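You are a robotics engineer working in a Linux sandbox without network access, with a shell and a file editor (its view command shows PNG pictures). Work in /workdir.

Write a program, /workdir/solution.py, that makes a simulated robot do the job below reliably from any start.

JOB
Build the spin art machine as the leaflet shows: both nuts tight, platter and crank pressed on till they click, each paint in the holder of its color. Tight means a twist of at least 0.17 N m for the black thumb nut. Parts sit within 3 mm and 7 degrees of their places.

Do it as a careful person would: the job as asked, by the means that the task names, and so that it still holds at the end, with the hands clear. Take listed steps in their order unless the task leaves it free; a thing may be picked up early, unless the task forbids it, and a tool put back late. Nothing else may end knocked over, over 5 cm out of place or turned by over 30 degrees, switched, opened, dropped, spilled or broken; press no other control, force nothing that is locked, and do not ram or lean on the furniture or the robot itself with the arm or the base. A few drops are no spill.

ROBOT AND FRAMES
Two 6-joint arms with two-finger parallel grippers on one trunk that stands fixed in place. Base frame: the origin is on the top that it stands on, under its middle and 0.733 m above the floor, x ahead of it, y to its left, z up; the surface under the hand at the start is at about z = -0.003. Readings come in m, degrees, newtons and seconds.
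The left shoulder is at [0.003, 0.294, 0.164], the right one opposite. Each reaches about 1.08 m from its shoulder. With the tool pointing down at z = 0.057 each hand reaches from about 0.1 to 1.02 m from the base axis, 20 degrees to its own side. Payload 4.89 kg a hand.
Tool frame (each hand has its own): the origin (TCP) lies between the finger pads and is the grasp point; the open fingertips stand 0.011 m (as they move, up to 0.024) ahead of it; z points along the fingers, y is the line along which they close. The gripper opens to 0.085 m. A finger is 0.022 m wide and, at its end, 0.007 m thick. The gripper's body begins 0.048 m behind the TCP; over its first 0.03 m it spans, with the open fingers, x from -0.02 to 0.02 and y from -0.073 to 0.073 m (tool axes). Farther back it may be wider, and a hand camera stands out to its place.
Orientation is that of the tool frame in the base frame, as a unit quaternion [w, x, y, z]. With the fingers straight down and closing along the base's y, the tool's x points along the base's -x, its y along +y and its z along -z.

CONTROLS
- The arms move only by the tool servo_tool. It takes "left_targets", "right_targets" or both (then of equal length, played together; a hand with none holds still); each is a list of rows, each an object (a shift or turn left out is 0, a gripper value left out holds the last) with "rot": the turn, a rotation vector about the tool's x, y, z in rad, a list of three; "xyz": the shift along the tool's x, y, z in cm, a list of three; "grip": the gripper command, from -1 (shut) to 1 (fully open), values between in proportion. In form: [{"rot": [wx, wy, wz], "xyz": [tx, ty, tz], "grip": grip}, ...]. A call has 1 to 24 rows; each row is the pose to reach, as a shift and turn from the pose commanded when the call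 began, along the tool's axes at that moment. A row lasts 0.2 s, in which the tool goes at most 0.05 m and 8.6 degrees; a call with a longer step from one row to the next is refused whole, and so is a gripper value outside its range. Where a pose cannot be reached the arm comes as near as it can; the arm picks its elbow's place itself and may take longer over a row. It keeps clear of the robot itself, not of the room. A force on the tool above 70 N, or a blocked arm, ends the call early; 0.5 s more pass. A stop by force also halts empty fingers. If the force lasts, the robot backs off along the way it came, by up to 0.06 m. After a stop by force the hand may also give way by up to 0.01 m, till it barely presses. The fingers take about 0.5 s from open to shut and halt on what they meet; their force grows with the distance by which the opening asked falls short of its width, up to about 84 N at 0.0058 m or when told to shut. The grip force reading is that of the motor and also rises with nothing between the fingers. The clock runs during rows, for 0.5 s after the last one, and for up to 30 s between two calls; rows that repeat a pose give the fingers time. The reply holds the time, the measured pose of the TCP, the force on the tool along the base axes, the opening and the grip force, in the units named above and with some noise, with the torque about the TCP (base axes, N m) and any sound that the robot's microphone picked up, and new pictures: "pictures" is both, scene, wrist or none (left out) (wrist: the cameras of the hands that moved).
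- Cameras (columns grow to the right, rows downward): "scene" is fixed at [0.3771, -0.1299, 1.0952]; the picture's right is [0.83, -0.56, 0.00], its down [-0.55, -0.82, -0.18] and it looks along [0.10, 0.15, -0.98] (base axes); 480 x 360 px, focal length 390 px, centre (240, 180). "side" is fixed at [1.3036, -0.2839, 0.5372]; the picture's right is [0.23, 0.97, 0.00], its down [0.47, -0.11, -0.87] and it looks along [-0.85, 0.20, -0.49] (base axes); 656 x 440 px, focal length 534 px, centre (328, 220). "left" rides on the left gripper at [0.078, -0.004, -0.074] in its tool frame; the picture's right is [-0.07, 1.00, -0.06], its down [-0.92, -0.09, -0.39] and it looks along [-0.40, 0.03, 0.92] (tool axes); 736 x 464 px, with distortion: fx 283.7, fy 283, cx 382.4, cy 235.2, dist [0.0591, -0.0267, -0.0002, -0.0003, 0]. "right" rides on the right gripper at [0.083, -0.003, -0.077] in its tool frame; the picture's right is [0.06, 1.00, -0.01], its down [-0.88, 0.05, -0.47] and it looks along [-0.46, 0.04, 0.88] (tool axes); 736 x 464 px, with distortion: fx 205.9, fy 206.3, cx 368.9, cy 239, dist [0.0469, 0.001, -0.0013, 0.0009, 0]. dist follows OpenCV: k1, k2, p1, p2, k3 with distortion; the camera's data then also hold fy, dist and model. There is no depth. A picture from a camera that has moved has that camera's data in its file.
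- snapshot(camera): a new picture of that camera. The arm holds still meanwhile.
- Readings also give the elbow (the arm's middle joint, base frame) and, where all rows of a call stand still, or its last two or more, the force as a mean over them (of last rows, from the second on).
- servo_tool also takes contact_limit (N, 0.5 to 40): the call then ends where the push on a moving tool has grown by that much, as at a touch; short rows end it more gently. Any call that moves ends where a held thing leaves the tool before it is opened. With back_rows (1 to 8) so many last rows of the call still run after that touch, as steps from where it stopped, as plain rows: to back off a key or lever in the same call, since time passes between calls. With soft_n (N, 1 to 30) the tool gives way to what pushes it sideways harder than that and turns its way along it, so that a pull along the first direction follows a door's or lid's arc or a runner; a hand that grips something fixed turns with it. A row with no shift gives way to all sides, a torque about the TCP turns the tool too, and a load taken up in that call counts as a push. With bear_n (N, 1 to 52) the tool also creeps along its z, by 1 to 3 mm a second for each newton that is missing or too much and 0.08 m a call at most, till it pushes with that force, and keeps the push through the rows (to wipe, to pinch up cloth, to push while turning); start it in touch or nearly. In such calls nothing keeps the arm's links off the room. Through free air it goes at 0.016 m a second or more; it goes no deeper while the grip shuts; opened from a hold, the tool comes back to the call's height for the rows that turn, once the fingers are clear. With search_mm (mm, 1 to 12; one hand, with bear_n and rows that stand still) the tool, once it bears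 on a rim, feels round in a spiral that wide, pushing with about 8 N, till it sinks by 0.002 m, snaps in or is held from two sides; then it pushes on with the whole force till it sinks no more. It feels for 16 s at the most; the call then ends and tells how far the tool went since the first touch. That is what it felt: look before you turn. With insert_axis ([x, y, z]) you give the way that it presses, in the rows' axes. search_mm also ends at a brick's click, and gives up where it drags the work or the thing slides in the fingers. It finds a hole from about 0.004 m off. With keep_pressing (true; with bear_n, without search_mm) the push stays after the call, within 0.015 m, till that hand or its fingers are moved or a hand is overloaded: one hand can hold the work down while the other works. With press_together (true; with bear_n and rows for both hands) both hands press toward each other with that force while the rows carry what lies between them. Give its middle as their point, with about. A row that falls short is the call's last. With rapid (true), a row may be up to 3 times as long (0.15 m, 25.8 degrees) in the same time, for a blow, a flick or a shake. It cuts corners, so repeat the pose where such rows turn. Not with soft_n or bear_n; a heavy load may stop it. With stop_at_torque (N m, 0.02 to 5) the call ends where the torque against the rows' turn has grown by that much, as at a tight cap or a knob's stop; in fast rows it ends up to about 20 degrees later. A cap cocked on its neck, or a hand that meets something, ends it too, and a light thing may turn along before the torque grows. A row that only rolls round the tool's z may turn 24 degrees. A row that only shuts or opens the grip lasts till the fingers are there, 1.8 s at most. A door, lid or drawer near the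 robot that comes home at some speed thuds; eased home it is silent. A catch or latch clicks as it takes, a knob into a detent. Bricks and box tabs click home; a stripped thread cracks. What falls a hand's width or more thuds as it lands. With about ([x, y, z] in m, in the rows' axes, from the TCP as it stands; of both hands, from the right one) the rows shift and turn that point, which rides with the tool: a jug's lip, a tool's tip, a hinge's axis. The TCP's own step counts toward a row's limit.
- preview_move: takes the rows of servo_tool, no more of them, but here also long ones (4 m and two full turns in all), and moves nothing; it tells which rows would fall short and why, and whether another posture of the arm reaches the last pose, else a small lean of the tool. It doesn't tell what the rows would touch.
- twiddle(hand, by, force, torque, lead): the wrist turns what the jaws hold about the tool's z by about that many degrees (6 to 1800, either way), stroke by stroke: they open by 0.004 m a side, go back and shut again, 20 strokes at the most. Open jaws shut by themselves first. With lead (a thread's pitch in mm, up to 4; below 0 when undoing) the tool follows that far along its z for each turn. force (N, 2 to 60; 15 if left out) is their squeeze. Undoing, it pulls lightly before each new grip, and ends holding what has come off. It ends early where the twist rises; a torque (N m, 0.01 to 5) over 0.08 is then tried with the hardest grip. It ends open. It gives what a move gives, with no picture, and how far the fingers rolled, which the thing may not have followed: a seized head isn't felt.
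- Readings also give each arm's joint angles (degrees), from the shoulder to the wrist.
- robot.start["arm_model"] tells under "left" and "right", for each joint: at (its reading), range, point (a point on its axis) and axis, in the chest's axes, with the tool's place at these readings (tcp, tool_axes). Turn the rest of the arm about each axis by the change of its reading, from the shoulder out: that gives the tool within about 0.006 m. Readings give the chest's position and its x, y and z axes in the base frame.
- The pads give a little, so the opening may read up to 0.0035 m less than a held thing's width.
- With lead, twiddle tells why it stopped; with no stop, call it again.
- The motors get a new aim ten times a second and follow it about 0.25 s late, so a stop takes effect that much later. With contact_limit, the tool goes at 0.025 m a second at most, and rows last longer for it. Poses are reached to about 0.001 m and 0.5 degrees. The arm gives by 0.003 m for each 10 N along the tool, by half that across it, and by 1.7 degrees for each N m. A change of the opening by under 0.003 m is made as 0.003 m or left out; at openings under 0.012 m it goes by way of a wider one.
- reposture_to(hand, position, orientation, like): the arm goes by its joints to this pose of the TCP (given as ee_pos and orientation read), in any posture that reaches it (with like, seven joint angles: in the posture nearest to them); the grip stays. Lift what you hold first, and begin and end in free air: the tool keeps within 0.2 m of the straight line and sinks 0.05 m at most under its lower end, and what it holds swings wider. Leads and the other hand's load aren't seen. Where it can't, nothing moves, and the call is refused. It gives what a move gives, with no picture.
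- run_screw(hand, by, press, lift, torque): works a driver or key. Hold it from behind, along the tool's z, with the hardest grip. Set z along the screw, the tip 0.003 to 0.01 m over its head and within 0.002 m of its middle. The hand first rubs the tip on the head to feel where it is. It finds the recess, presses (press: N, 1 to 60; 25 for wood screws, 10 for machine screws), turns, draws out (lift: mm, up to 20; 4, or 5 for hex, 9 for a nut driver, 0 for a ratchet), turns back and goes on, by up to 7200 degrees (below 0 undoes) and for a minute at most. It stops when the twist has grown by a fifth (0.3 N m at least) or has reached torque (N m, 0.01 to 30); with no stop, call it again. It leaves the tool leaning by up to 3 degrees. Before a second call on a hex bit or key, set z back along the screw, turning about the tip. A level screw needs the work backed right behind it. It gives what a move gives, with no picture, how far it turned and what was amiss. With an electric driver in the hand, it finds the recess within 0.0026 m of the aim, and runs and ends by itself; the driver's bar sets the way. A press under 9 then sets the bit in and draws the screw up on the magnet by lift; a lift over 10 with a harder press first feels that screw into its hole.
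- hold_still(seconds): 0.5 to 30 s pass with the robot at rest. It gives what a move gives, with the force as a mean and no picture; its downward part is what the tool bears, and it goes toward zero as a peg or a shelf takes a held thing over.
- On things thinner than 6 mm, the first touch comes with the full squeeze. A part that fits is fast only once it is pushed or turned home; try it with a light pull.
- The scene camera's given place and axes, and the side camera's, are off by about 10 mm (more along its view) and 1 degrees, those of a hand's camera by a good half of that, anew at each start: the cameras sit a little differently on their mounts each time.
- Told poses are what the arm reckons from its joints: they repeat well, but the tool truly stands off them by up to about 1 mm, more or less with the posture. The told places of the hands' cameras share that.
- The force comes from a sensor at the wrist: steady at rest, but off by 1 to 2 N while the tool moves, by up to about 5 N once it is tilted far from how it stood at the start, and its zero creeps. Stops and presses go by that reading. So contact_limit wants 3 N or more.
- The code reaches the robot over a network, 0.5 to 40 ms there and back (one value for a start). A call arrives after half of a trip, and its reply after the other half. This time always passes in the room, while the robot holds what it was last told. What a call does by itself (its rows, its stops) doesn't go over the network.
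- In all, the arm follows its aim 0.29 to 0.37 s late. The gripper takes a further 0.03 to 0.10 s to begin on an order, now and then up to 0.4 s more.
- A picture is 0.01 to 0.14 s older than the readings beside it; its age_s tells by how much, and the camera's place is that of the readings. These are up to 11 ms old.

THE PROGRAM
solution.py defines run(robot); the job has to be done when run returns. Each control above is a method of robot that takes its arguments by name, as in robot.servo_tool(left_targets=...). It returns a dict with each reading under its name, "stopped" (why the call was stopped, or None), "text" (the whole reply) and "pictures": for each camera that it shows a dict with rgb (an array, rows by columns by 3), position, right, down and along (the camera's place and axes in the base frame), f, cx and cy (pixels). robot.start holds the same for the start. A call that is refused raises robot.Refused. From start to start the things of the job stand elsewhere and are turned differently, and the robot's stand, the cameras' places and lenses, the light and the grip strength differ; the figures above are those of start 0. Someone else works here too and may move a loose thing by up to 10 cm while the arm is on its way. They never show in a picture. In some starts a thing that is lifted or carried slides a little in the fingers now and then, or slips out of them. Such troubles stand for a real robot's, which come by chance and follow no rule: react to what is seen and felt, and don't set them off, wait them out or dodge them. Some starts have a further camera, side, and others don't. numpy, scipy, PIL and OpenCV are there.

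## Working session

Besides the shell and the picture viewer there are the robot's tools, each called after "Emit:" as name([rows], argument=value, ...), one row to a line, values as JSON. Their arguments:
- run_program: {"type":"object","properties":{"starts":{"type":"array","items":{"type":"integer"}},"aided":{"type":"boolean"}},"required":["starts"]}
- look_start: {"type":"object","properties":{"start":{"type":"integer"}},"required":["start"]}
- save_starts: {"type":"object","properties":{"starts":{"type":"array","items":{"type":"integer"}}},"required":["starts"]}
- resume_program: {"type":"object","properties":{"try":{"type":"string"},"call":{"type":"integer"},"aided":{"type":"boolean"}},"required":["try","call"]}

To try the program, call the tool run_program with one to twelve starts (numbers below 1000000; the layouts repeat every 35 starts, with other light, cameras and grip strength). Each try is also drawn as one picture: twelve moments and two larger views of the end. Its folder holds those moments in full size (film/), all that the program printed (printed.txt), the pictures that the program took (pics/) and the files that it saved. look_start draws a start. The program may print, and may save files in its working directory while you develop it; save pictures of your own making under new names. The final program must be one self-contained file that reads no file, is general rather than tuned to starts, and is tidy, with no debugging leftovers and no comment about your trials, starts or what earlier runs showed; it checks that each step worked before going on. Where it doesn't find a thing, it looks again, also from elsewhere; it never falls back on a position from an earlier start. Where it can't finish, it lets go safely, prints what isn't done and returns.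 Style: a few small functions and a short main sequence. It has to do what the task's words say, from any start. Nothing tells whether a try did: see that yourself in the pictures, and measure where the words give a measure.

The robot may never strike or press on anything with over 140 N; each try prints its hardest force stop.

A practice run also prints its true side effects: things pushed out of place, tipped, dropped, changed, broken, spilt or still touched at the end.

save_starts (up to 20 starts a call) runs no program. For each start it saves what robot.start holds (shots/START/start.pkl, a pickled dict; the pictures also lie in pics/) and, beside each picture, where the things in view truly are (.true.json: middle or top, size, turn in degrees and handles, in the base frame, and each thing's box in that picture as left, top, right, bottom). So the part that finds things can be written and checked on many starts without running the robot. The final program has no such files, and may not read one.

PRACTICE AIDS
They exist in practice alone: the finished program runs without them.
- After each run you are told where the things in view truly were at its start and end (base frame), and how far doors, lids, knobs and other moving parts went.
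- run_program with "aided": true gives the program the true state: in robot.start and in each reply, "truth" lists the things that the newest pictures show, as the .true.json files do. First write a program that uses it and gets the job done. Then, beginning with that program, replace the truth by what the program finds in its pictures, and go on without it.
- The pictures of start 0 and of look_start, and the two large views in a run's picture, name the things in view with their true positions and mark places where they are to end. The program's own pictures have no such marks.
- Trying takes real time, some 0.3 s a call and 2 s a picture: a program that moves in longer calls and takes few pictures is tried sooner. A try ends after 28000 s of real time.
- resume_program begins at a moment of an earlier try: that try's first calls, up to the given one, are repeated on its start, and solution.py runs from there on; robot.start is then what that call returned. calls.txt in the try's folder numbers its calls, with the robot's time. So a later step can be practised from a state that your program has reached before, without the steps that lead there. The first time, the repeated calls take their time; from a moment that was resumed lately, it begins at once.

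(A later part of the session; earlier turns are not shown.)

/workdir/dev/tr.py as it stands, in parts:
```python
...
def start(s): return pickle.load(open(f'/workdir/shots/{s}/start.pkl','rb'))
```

View /workdir/dev/m1.png

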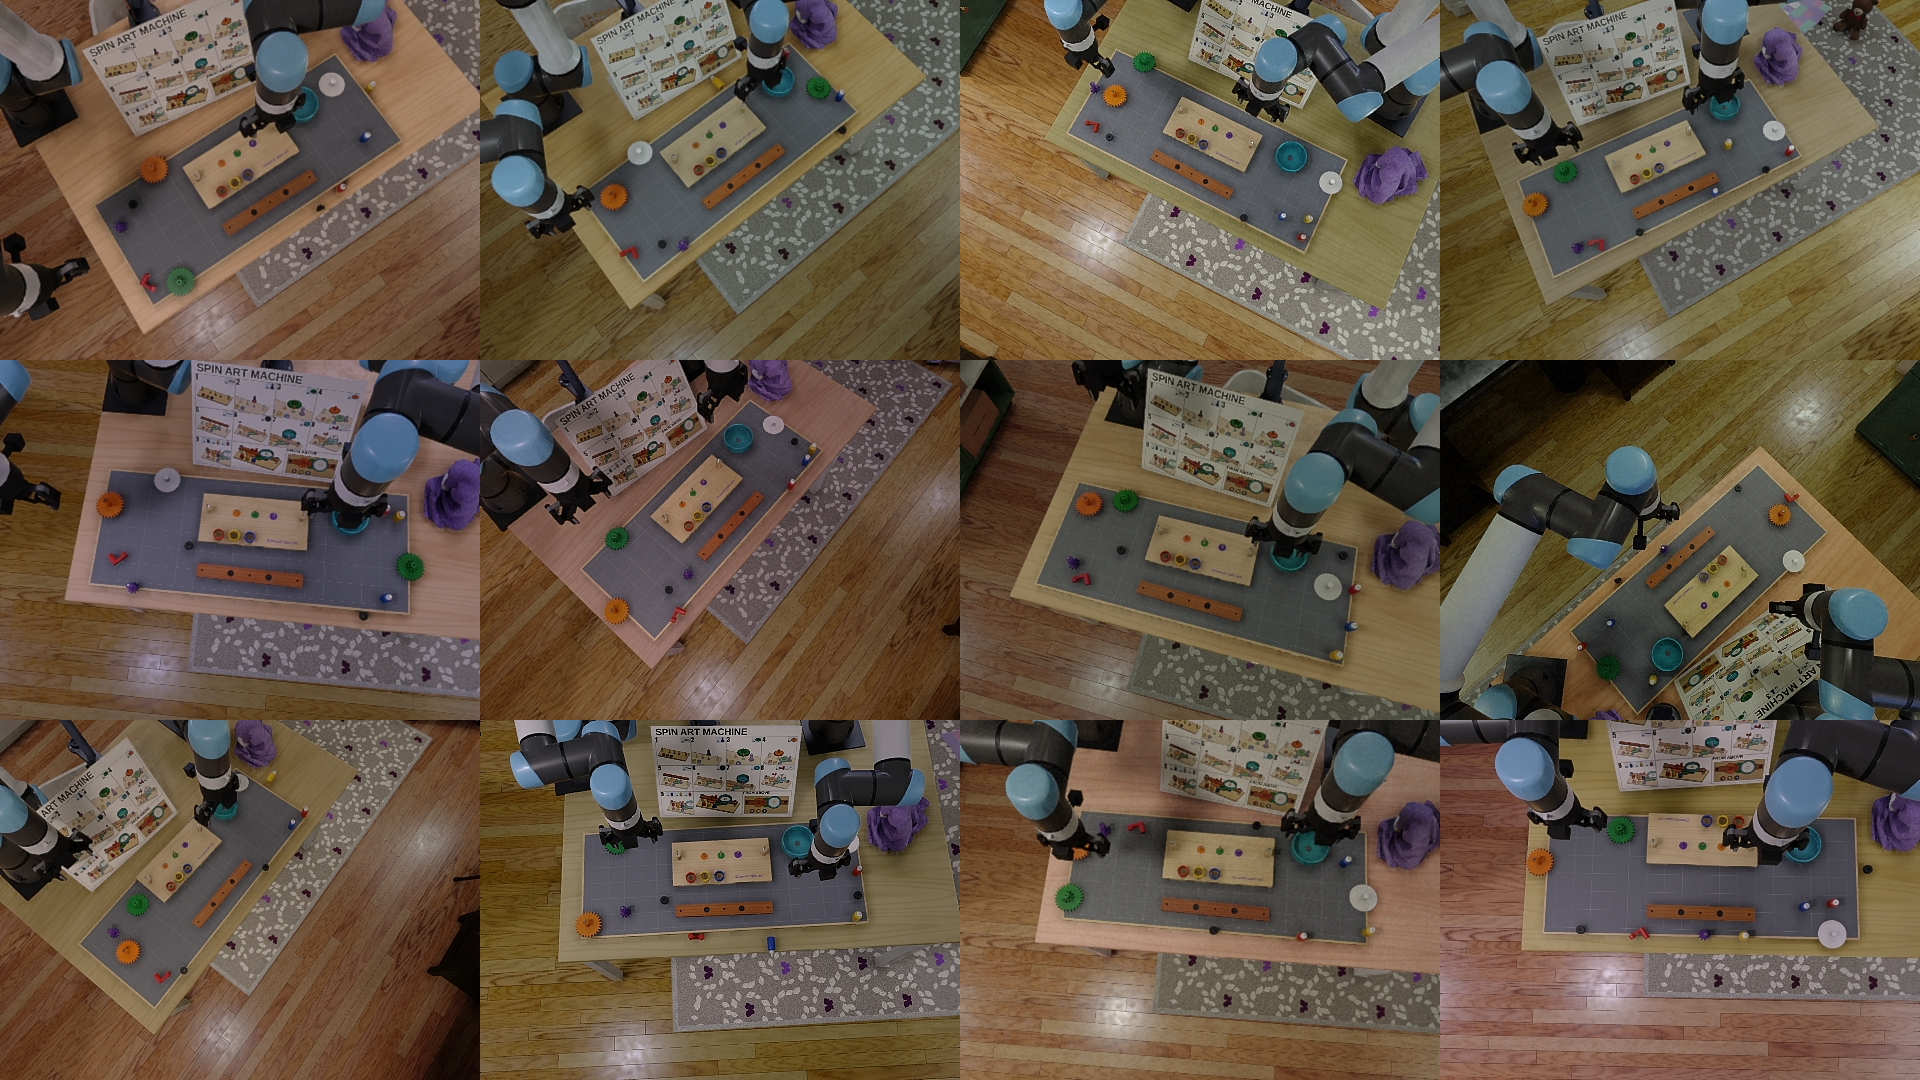

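View /workdir/dev/m2.png

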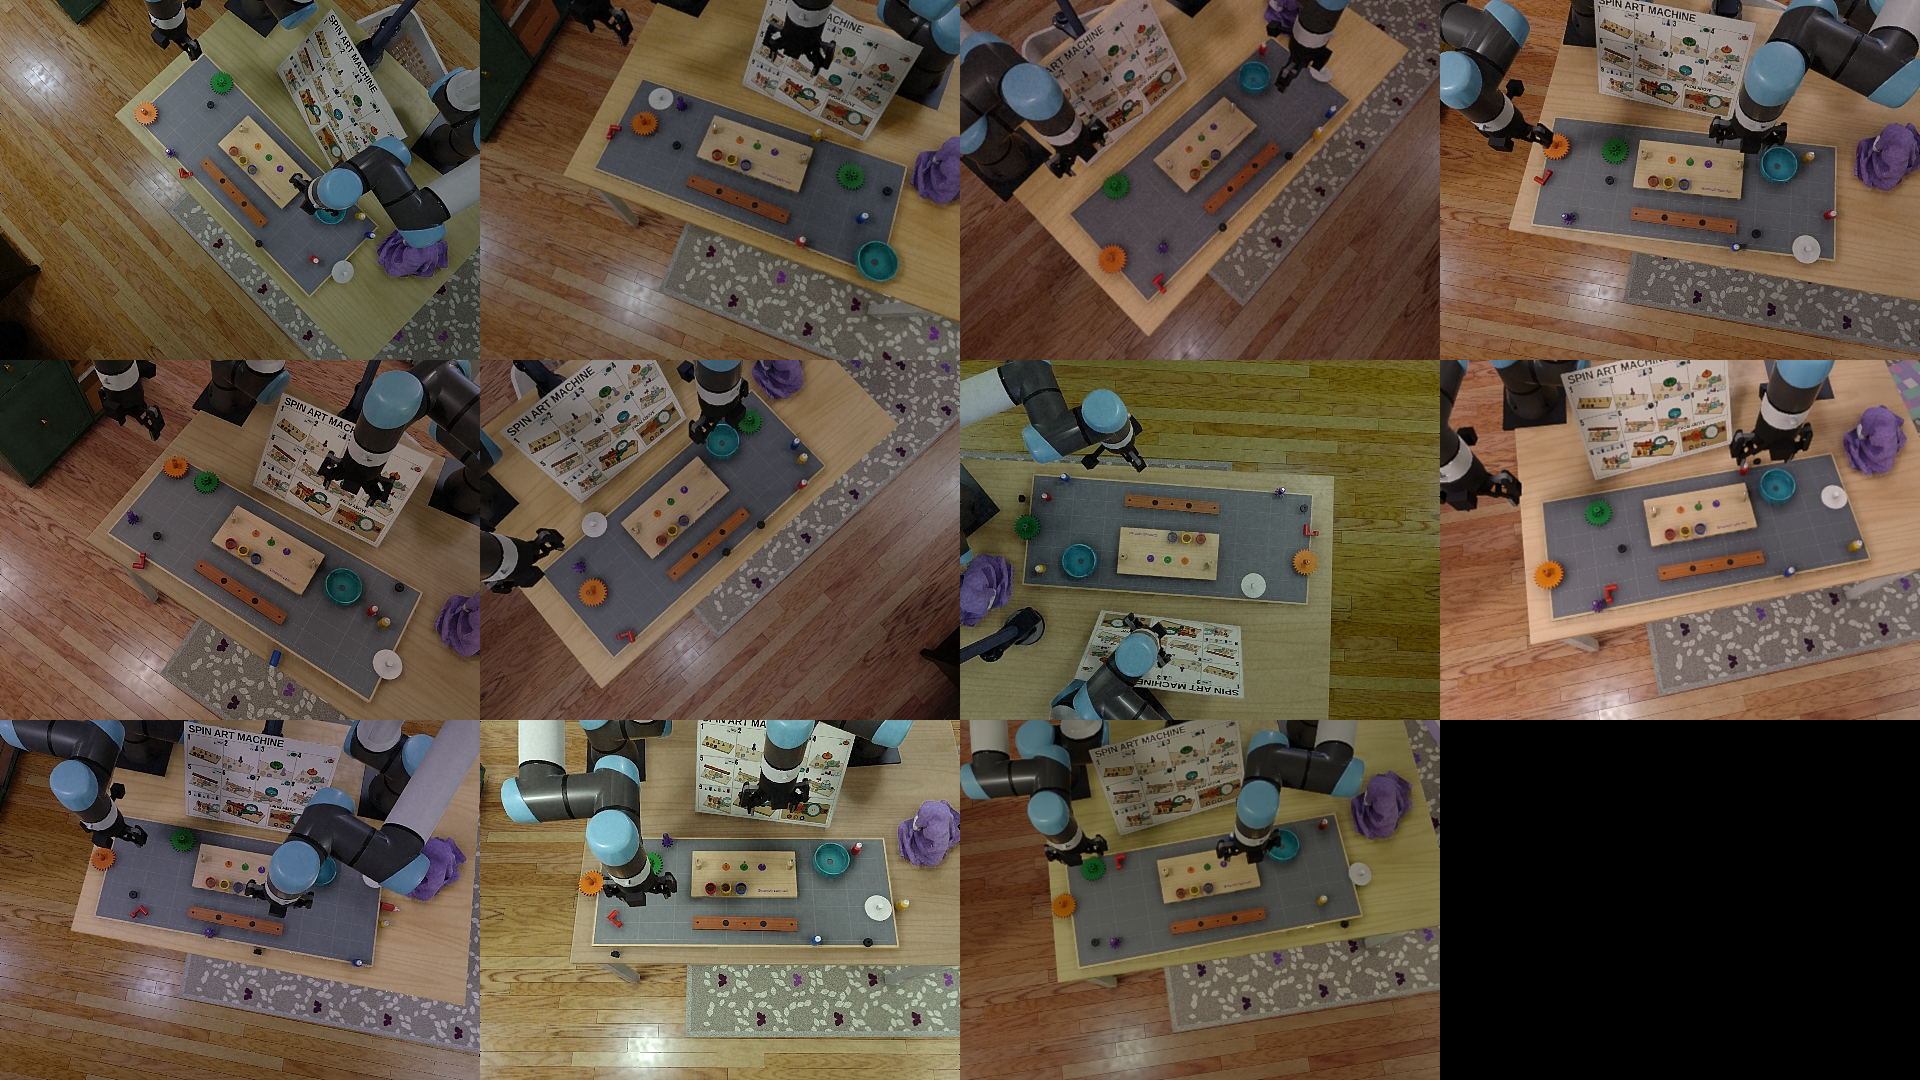

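```bash
cd /workdir && cat > dev/lib0.py <<'EOF'
import numpy as np, cv2, pickle, time
from scipy.spatial.transform import Rotation as Rot
def rv(v): return Rot.from_rotvec(v).as_matrix()
def Rz(d): return rv([0,0,np.radians(d)])
def Ry(d): return rv([0,np.radians(d),0])
def Rx(d): return rv([np.radians(d),0,0])
DOWN=np.diag([-1.,1,-1])
def q2R(q): return Rot.from_quat([q[1],q[2],q[3],q[0]]).as_matrix()
class Arm:
    def __init__(s,robot,side):
        s.r=robot;s.side=side;s.last=robot.start;s.sync()
    def meas(s): return np.array(s.last[s.side+'_ee_pos']),q2R(s.last[s.side+'_orientation'])
    def sync(s): s.p,s.R=s.meas()
    def rows(s,poses,grip=None):
        o=[]
        for p,R in poses:
            row={'xyz':(s.R.T@(p-s.p)*100).tolist(),'rot':Rot.from_matrix(s.R.T@R).as_rotvec().tolist()}
            if grip is not None: row['grip']=float(np.clip(grip/0.0425-1,-1,1))
            o.append(row)
        return o
    def go(s,p=None,R=None,grip=None,step=0.04,hold=0,turn=8,**kw):
        p=s.p if p is None else np.array(p,float);R=s.R if R is None else R
        w=Rot.from_matrix(R@s.R.T).as_rotvec()
        n=int(max(1,np.ceil(np.linalg.norm(p-s.p)/step),np.ceil(np.degrees(np.linalg.norm(w))/turn)))
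        P=[(s.p+(p-s.p)*(i+1)/n,rv(w*(i+1)/n)@s.R) for i in range(n)]+[(p,R)]*hold
        while P:
            c,P=P[:24],P[24:]
            s.last=s.r.servo_tool(**{s.side+'_targets':s.rows(c,grip)},**kw)
            s.p,s.R=c[-1]
            if s.last['stopped']:
                print('STOP',s.last['stopped']);s.sync();break
        return s.last
    def snap(s):
        s.last=s.r.snapshot(camera=s.side);return s.last['pictures'][s.side]
    def show(s,tag=''):
        l=s.last;k=s.side
        print(tag,'t',l['time_s'],'pos',l[k+'_ee_pos'],'cmd',s.p.round(4).tolist(),'F',l[k+'_wrist_force'],'M',l[k+'_moment'],'gap',l[k+'_finger_gap'],'gf',l[k+'_gripper_force'],'J',l[k+'_joint angles'],l['stopped'],{a:b for a,b in l.items() if not a.startswith(('left','right','chest')) and a not in('text','pictures','stopped','time_s','truth','arm_model')})
EOF
cat dev/lib0.py > solution.py && cat >> solution.py <<'EOF'
def run(robot):
    L=Arm(robot,'left');R=Arm(robot,'right')
    print(robot.start.get('truth'))
    print([a for a in dir(robot) if not a.startswith('_')])
    L.go([0.55,0.0,0.3],Rz(-90)@DOWN);L.show()
    s=-1 if L.last['left_joint angles'][6]<0 else 1
    if s>0: L.go(None,DOWN);L.go(None,Rz(90)@DOWN)
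    L.go([0.52,-0.08,0.3],Rz(s*178)@DOWN);L.show()
    T=Ry(35)@Rz(s*178)@DOWN
    L.go([0.42,-0.10,0.15],T);L.show();L.snap()
    for y in(-0.21,-0.1,0.0):
        L.go([0.33,y,0.16],T);L.show();L.snap()
    for y in(0,-0.1,-0.21):
        L.go([0.37,y,0.06],T);L.show();L.snap()
    print(L.last['text'])
    L.go([0.5,0,0.25],Rz(s*178)@DOWN)
    L.go([0.5,0,0.25],Rz(s*90)@DOWN)
    L.go([0.5,0,0.25],DOWN)
    tr={t['name']:t for t in robot.start['truth']}
    for n in ['spin art base','gear bridge','splash guard','white platter','blue paint dropper','purple gear']:
        c=np.array(tr[n]['centre'])
        L.go([c[0]+0.04,c[1],0.2]);L.snap()
        L.go([c[0]+0.04,c[1],0.09]);L.snap()
        L.go([c[0]+0.04,c[1],0.2])
    L.go([0.5,0.3,0.3])
    for n in ['green gear','orange gear','red crank']:
        c=np.array(tr[n]['centre'])
        R.go([c[0]+0.04,c[1],0.2]);R.snap()
        R.go([c[0]+0.04,c[1],0.07]);R.snap()
        R.go([c[0]+0.04,c[1],0.2])
EOF
```

```text
(no output)
```

Emit:
run_program(starts=[4], aided=true)

```text
start 4: the program ran to its end; ended at 66 s after 65 calls; force stops 0; side effects: none; picture: runs/004_start4/film.png
truly, at the start (base frame, m): spin art base middle [0.509, 0.003, 0.043], turned 97.0 degrees; purple gear middle [0.715, 0.031, 0.039], turned -45.0 degrees; green gear middle [0.501, -0.224, 0.025], turned 13.0 degrees; orange gear middle [0.551, -0.418, 0.039], turned 78.0 degrees; gear bridge middle [0.658, 0.021, 0.015], turned 96.0 degrees; splash guard middle [0.443, 0.237, 0.025], turned 161.0 degrees; red paint dropper middle [0.645, 0.387, 0.039], turned -49.0 degrees; yellow paint dropper middle [0.69, 0.22, 0.039], turned 51.0 degrees; blue paint dropper middle [0.627, 0.342, 0.039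], turned -38.0 degrees; black thumb nut middle [0.466, -0.339, 0.018], turned -168.0 degrees; black thumb nut middle [0.652, 0.433, 0.018], turned -71.0 degrees; white platter middle [0.468, 0.406, 0.023], turned 120.0 degrees; red crank middle [0.678, -0.269, 0.018], turned -57.0 degrees; grey work board middle [0.554, 0.008, 0.004], turned 97.0 degrees; spin art leaflet middle [0.234, -0.107, 0.131], turned 92.0 degrees
truly, at the end (base frame, m): spin art base middle [0.509, 0.003, 0.043], turned 97.0 degrees; purple gear middle [0.715, 0.031, 0.039], turned -45.0 degrees; green gear middle [0.501, -0.224, 0.025], turned 13.0 degrees; orange gear middle [0.551, -0.418, 0.039], turned 78.0 degrees; gear bridge middle [0.658, 0.021, 0.015], turned 96.0 degrees; splash guard middle [0.443, 0.237, 0.025], turned 161.0 degrees; red paint dropper middle [0.645, 0.387, 0.039], turned -49.0 degrees; yellow paint dropper middle [0.69, 0.22, 0.039], turned 51.0 degrees; blue paint dropper middle [0.627, 0.342, 0.039], turned -38.0 degrees; black thumb nut middle [0.466, -0.339, 0.018], turned -168.0 degrees; black thumb nut middle [0.652, 0.433, 0.018], turned -71.0 degrees; white platter middle [0.468, 0.406, 0.023], turned 120.0 degrees; red crank middle [0.678, -0.269, 0.018], turned -57.0 degrees; grey work board middle [0.554, 0.008, 0.004], turned 97.0 degrees; purple t-shirt middle [0.306, 0.547, 0.03], its own corners (two of the hem, then the upper outer ends) [[0.391, 0.566, -0.001], [0.319, 0.543, -0.001], [0.248, 0.64, -0.001], [0.373, 0.479, -0.001]], the middle of its top edge [0.215, 0.562, 0.0], 21% lying open
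0, 'foot_top_z': [0.01, 0.068]}, {'name': 'black thumb nut', 'centre': [0.466, -0.339, 0.018], 'size': [0.025, 0.024, 0.015], 'yaw': -168.0, 'tilt': 0, 'foot_top_z': [0.01, 0.025]}, {'name': 'black thumb nut', 'centre': [0.652, 0.433, 0.018], 'size': [0.025, 0.024, 0.015], 'yaw': -71.0, 'tilt': 0, 'foot_top_z': [0.01, 0.025]}, {'name': 'white platter', 'centre': [0.468, 0.406, 0.023], 'size': [0.075, 0.075, 0.025], 'yaw': 120.0, 'tilt': 0, 'foot_top_z': [0.01, 0.035]}, {'name': 'red crank', 'centre': [0.678, -0.269, 0.018], 'size': [0.048, 0.017, 0.033], 'yaw': -57.0, 'tilt': 90, 'foot_top_z': [0.009, 0.028]}, {'name': 'grey work board', 'centre': [0.554, 0.008, 0.004], 'size': [0.86, 0.34, 0.012], 'yaw': 97.0, 'tilt': 0, 'foot_top_z': [-0.002, 0.01]}, {'name': 'spin art leaflet', 'centre': [0.234, -0.107, 0.131], 'size': [0.42, 0.193, 0.265], 'yaw': 92.0, 'tilt': 0, 'foot_top_z': [-0.002, 0.263]}]
['Refused', 'start']
 t 3.1 pos [0.5494, 0.0, 0.2999] cmd [0.55, 0.0, 0.3] F [-0.5, 0.2, -0.3] M [-0.03, -0.07, -0.01] gap 0.0853 gf 0.0 J [28.7, 19.3, 0.0, 74.0, 93.2, 90.3, -61.4] None {}
 t 6.0 pos [0.5193, -0.0796, 0.2998] cmd [0.52, -0.08, 0.3] F [-0.2, 0.1, 0.2] M [-0.02, -0.03, 0.01] gap 0.0853 gf 0.1 J [36.1, 24.2, 0.0, 67.3, 91.3, 90.1, -141.9] None {}
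 t 7.6 pos [0.4192, -0.1001, 0.1503] cmd [0.42, -0.1, 0.15] F [0.6, -0.4, -1.4] M [0.11, 0.17, -0.04] gap 0.0853 gf 0.1 J [35.5, 35.3, 0.0, 71.5, 77.0, 70.5, -147.9] None {}
 t 8.9 pos [0.3717, -0.1584, 0.1554] cmd [0.33, -0.21, 0.16] F [1.1, -0.4, -1.0] M [0.11, 0.21, -0.04] gap 0.0853 gf 0.1 J [41.6, 36.8, 0.0, 68.6, 77.7, 67.6, -142.2] None {}
 t 10.1 pos [0.3717, -0.0475, 0.1549] cmd [0.33, -0.1, 0.16] F [0.5, -0.8, -1.1] M [0.15, 0.11, -0.08] gap 0.0853 gf 0.0 J [34.1, 25.6, 0.0, 86.0, 81.5, 71.0, -149.2] None {}
 t 11.4 pos [0.3718, 0.0517, 0.1551] cmd [0.33, 0.0, 0.16] F [1.1, -0.9, -1.1] M [0.16, 0.19, -0.09] gap 0.0853 gf 0.1 J [25.9, 17.1, 0.0, 97.6, 82.5, 75.3, -156.6] None {}
 t 12.7 pos [0.4117, 0.0521, 0.055] cmd [0.37, 0.0, 0.06] F [0.6, -0.6, -1.4] M [0.13, 0.16, -0.05] gap 0.0853 gf 0.1 J [24.2, 28.0, 0.0, 98.4, 93.5, 76.3, -158.0] None {}
 t 14.0 pos [0.4119, -0.0486, 0.055] cmd [0.37, -0.1, 0.06] F [0.9, -0.7, -1.3] M [0.14, 0.18, -0.07] gap 0.0853 gf 0.1 J [32.3, 35.4, 0.0, 86.3, 91.0, 72.2, -150.8] None {}
 t 15.2 pos [0.4115, -0.1587, 0.0551] cmd [0.37, -0.21, 0.06] F [0.4, 0.0, -1.8] M [0.07, 0.17, -0.01] gap 0.0853 gf 0.1 J [39.6, 45.3, 0.0, 69.0, 85.9, 68.6, -144.1] None {}
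taken
```

```bash
cd /workdir && ls runs/004_start4 runs/004_start4/pics && head -30 runs/004_start4/calls.txt
```

```text
runs/004_start4:
calls.txt
film
film.png
pics
printed.txt
solution.py

runs/004_start4/pics:
000_left.json
000_left.png
000_right.json
000_right.png
000_scene.json
000_scene.png
000_side.json
000_side.png
005_left.json
005_left.png
007_left.json
007_left.png
009_left.json
009_left.png
012_left.json
012_left.png
014_left.json
014_left.png
016_left.json
016_left.png
018_left.json
018_left.png
025_left.json
025_left.png
027_left.json
027_left.png
031_left.json
031_left.png
033_left.json
033_left.png
036_left.json
036_left.png
039_left.json
039_left.png
042_left.json
042_left.png
044_left.json
044_left.png
048_left.json
048_left.png
050_left.json
050_left.png
054_left.json
054_left.png
056_left.json
056_left.png
061_right.json
061_right.png
063_right.json
063_right.png
067_right.json
067_right.png
069_right.json
069_right.png
072_right.json
072_right.png
075_right.json
075_right.png
1 3.1 s servo_tool
2 6.0 s servo_tool
3 7.6 s servo_tool
4 7.6 s snapshot
5 8.9 s servo_tool
6 8.9 s snapshot
7 10.1 s servo_tool
8 10.2 s snapshot
9 11.4 s servo_tool
10 11.4 s snapshot
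11 12.7 s servo_tool
12 12.7 s snapshot
13 14.0 s servo_tool
14 14.0 s snapshot
15 15.2 s servo_tool
16 15.2 s snapshot
17 17.5 s servo_tool
18 20.4 s servo_tool
19 23.4 s servo_tool
20 24.5 s servo_tool
21 24.5 s snapshot
22 25.7 s servo_tool
23 25.8 s snapshot
24 27.0 s servo_tool
25 28.5 s servo_tool
26 28.5 s snapshot
27 29.8 s servo_tool
28 29.8 s snapshot
29 31.0 s servo_tool
30 33.4 s servo_tool
```

```bash
cd /workdir && cat > dev/mont.py <<'EOF'
import sys
from PIL import Image,ImageDraw
def mont(files,out,cols=2,scale=1.0,crop=None):
    ims=[Image.open(f).convert('RGB') for f in files]
    if crop: ims=[i.crop(crop) for i in ims]
    ims=[i.resize((int(i.width*scale),int(i.height*scale)),Image.LANCZOS) for i in ims]
    w=max(i.width for i in ims);h=max(i.height for i in ims)
    M=Image.new('RGB',(w*min(cols,len(ims)),h*((len(ims)+cols-1)//cols)))
    for k,i in enumerate(ims):
        ImageDraw.Draw(i).text((3,3),'/'.join(files[k].split('/')[-3:]),fill=(255,255,0))
        M.paste(i,(w*(k%cols),h*(k//cols)))
    M.save(out)
if __name__=='__main__':
    a=sys.argv[1:]
    crop=None
    if a[2].startswith('c='): crop=tuple(map(int,a.pop(2)[2:].split(',')))
    mont(a[2:],'/workdir/dev/v.png',int(a[0]),float(a[1]),crop)
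EOF
cd runs/004_start4/pics && python3 /workdir/dev/mont.py 2 1.3 005_left.png 007_left.png 009_left.png 016_left.png
```

```text
(no output)
```

View /workdir/dev/v.png

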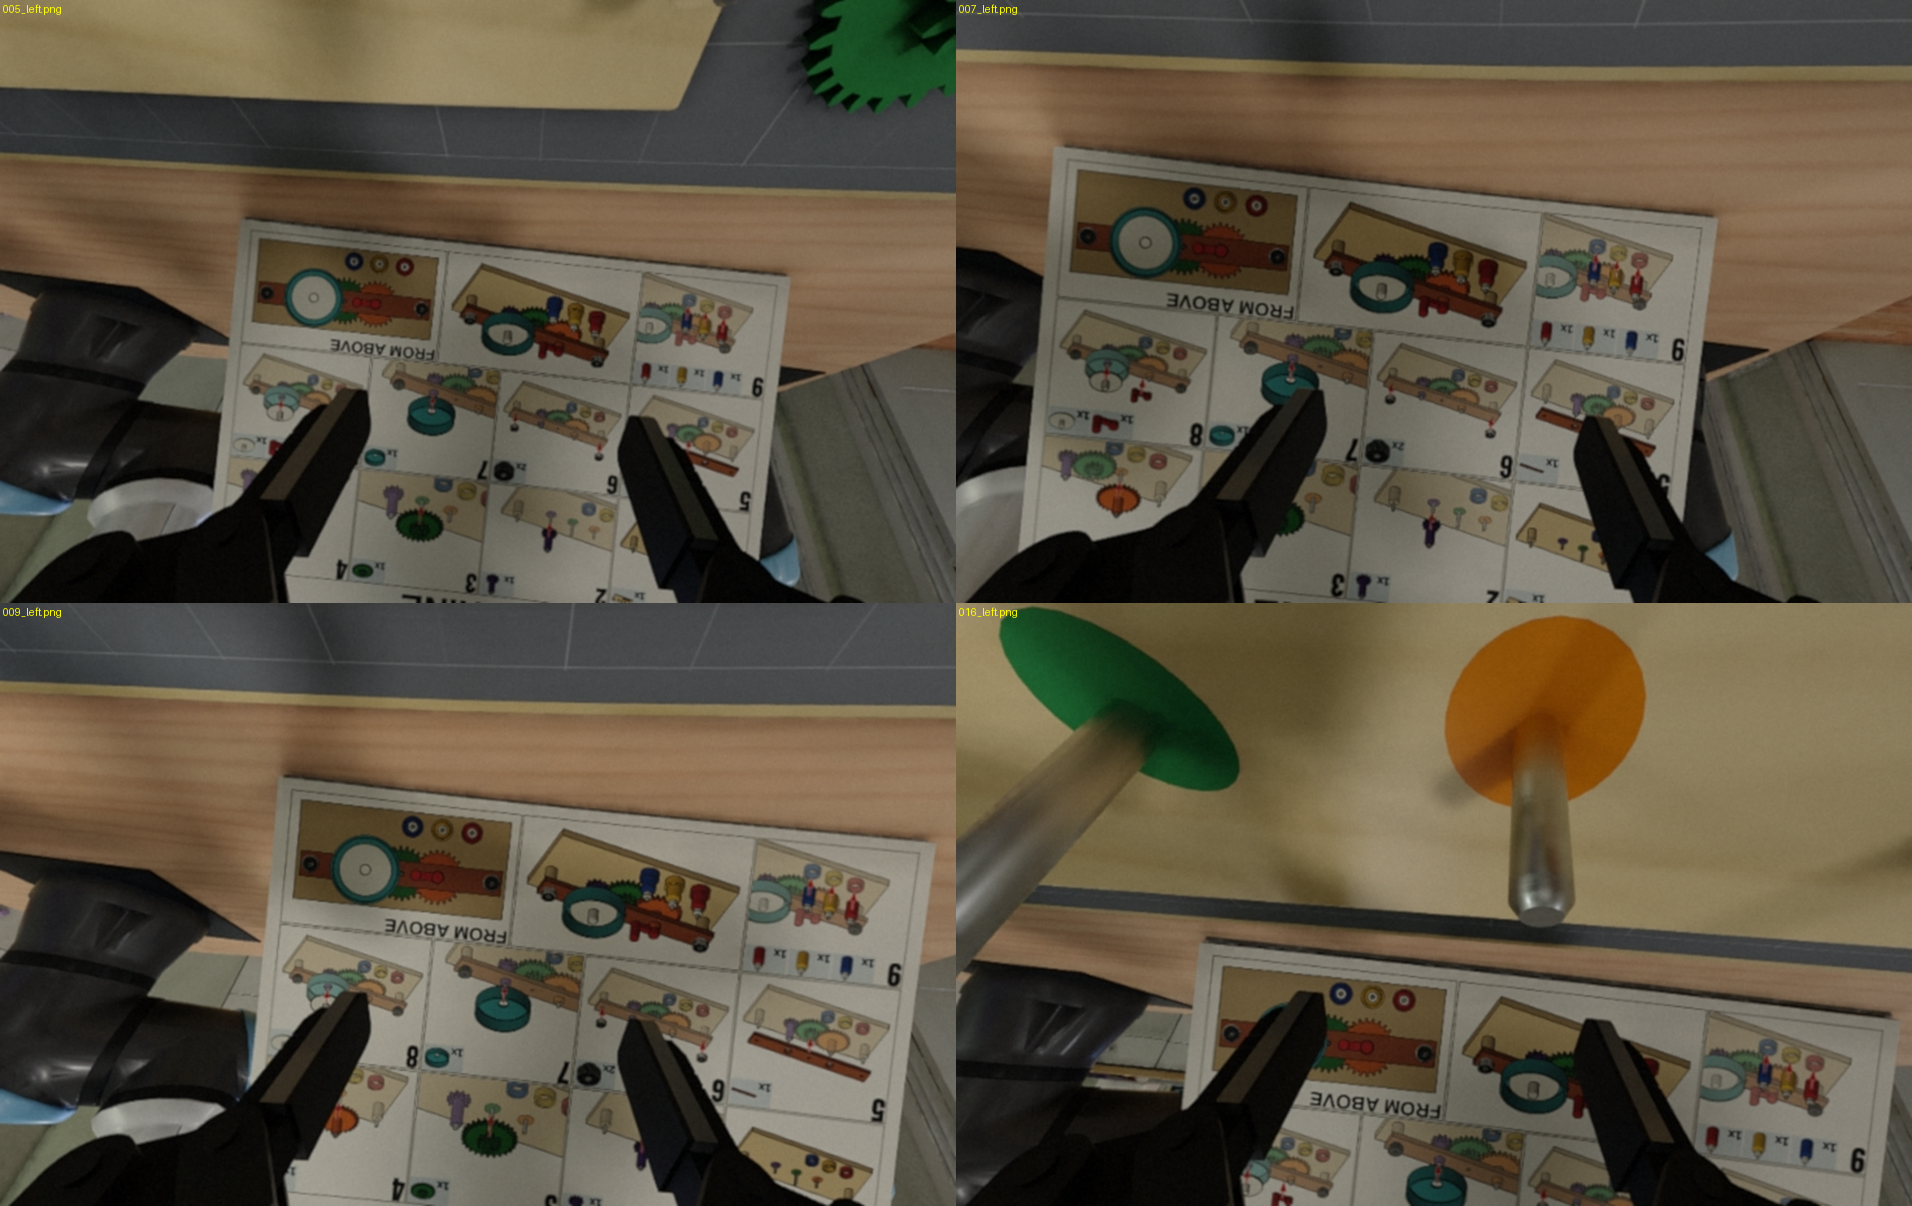

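```bash
cd /workdir/runs/004_start4/pics && python3 -c "
from PIL import Image
a=Image.open('007_left.png').crop((50,100,600,464)).rotate(180).resize((1650,1092),Image.BICUBIC).point(lambda v:min(255,int(v*1.6)))
a.save('/workdir/dev/v2.png')"; python3 /workdir/dev/mont.py 2 1.3 025_left.png 027_left.png 033_left.png 039_left.png
```

```text
(no output)
```

View /workdir/dev/v2.png

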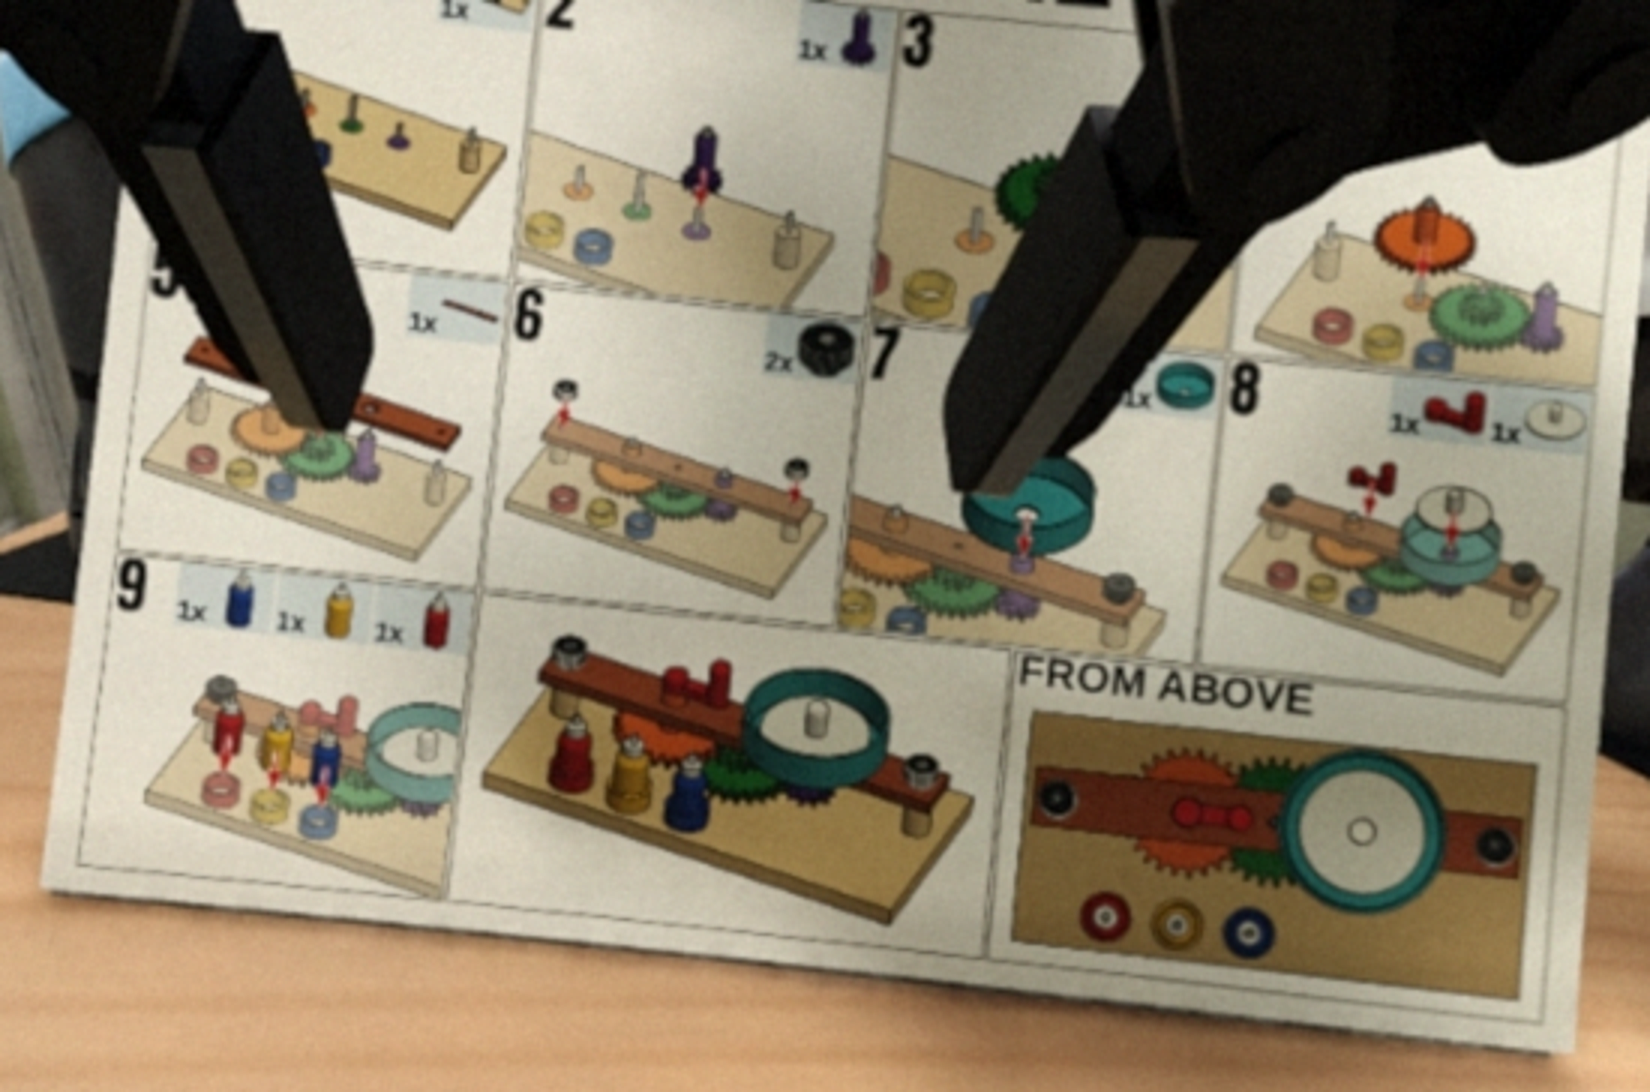

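View /workdir/dev/v.png

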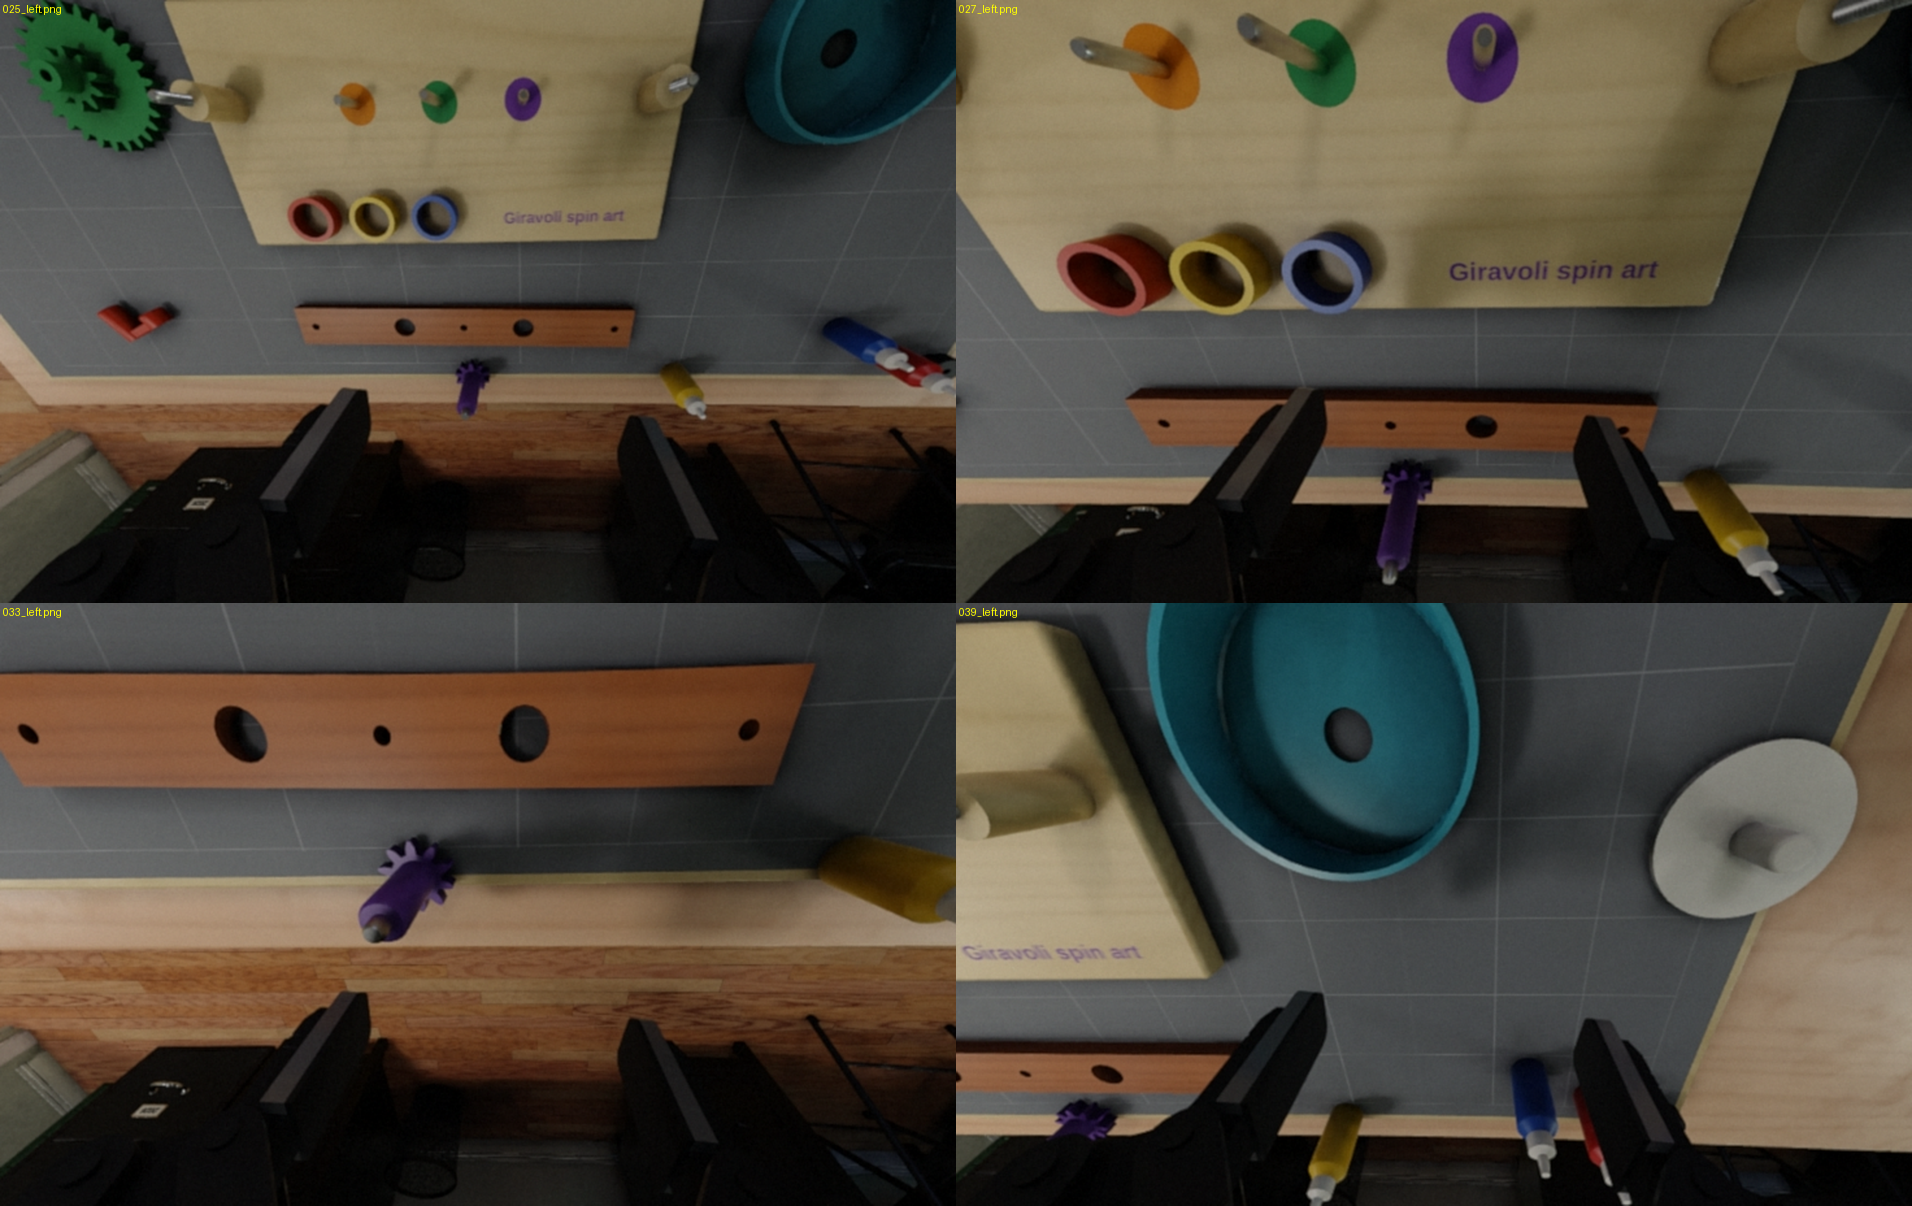

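```bash
cd /workdir/runs/004_start4/pics && python3 /workdir/dev/mont.py 2 1.3 050_left.png 063_right.png 069_right.png 075_right.png; grep -v "^ t" ../printed.txt | cut -c1-300 | tail -5
```

```text
[{'name': 'spin art base', 'centre': [0.509, 0.003, 0.043], 'size': [0.305, 0.143, 0.067], 'yaw': 97.0, 'tilt': 0, 'foot_top_z': [0.01, 0.077]}, {'name': 'purple gear', 'centre': [0.715, 0.031, 0.039], 'size': [0.033, 0.034, 0.058], 'yaw': -45.0, 'tilt': 0, 'foot_top_z': [0.01, 0.068]}, {'name': 'gr
['Refused', 'start']
taken
```

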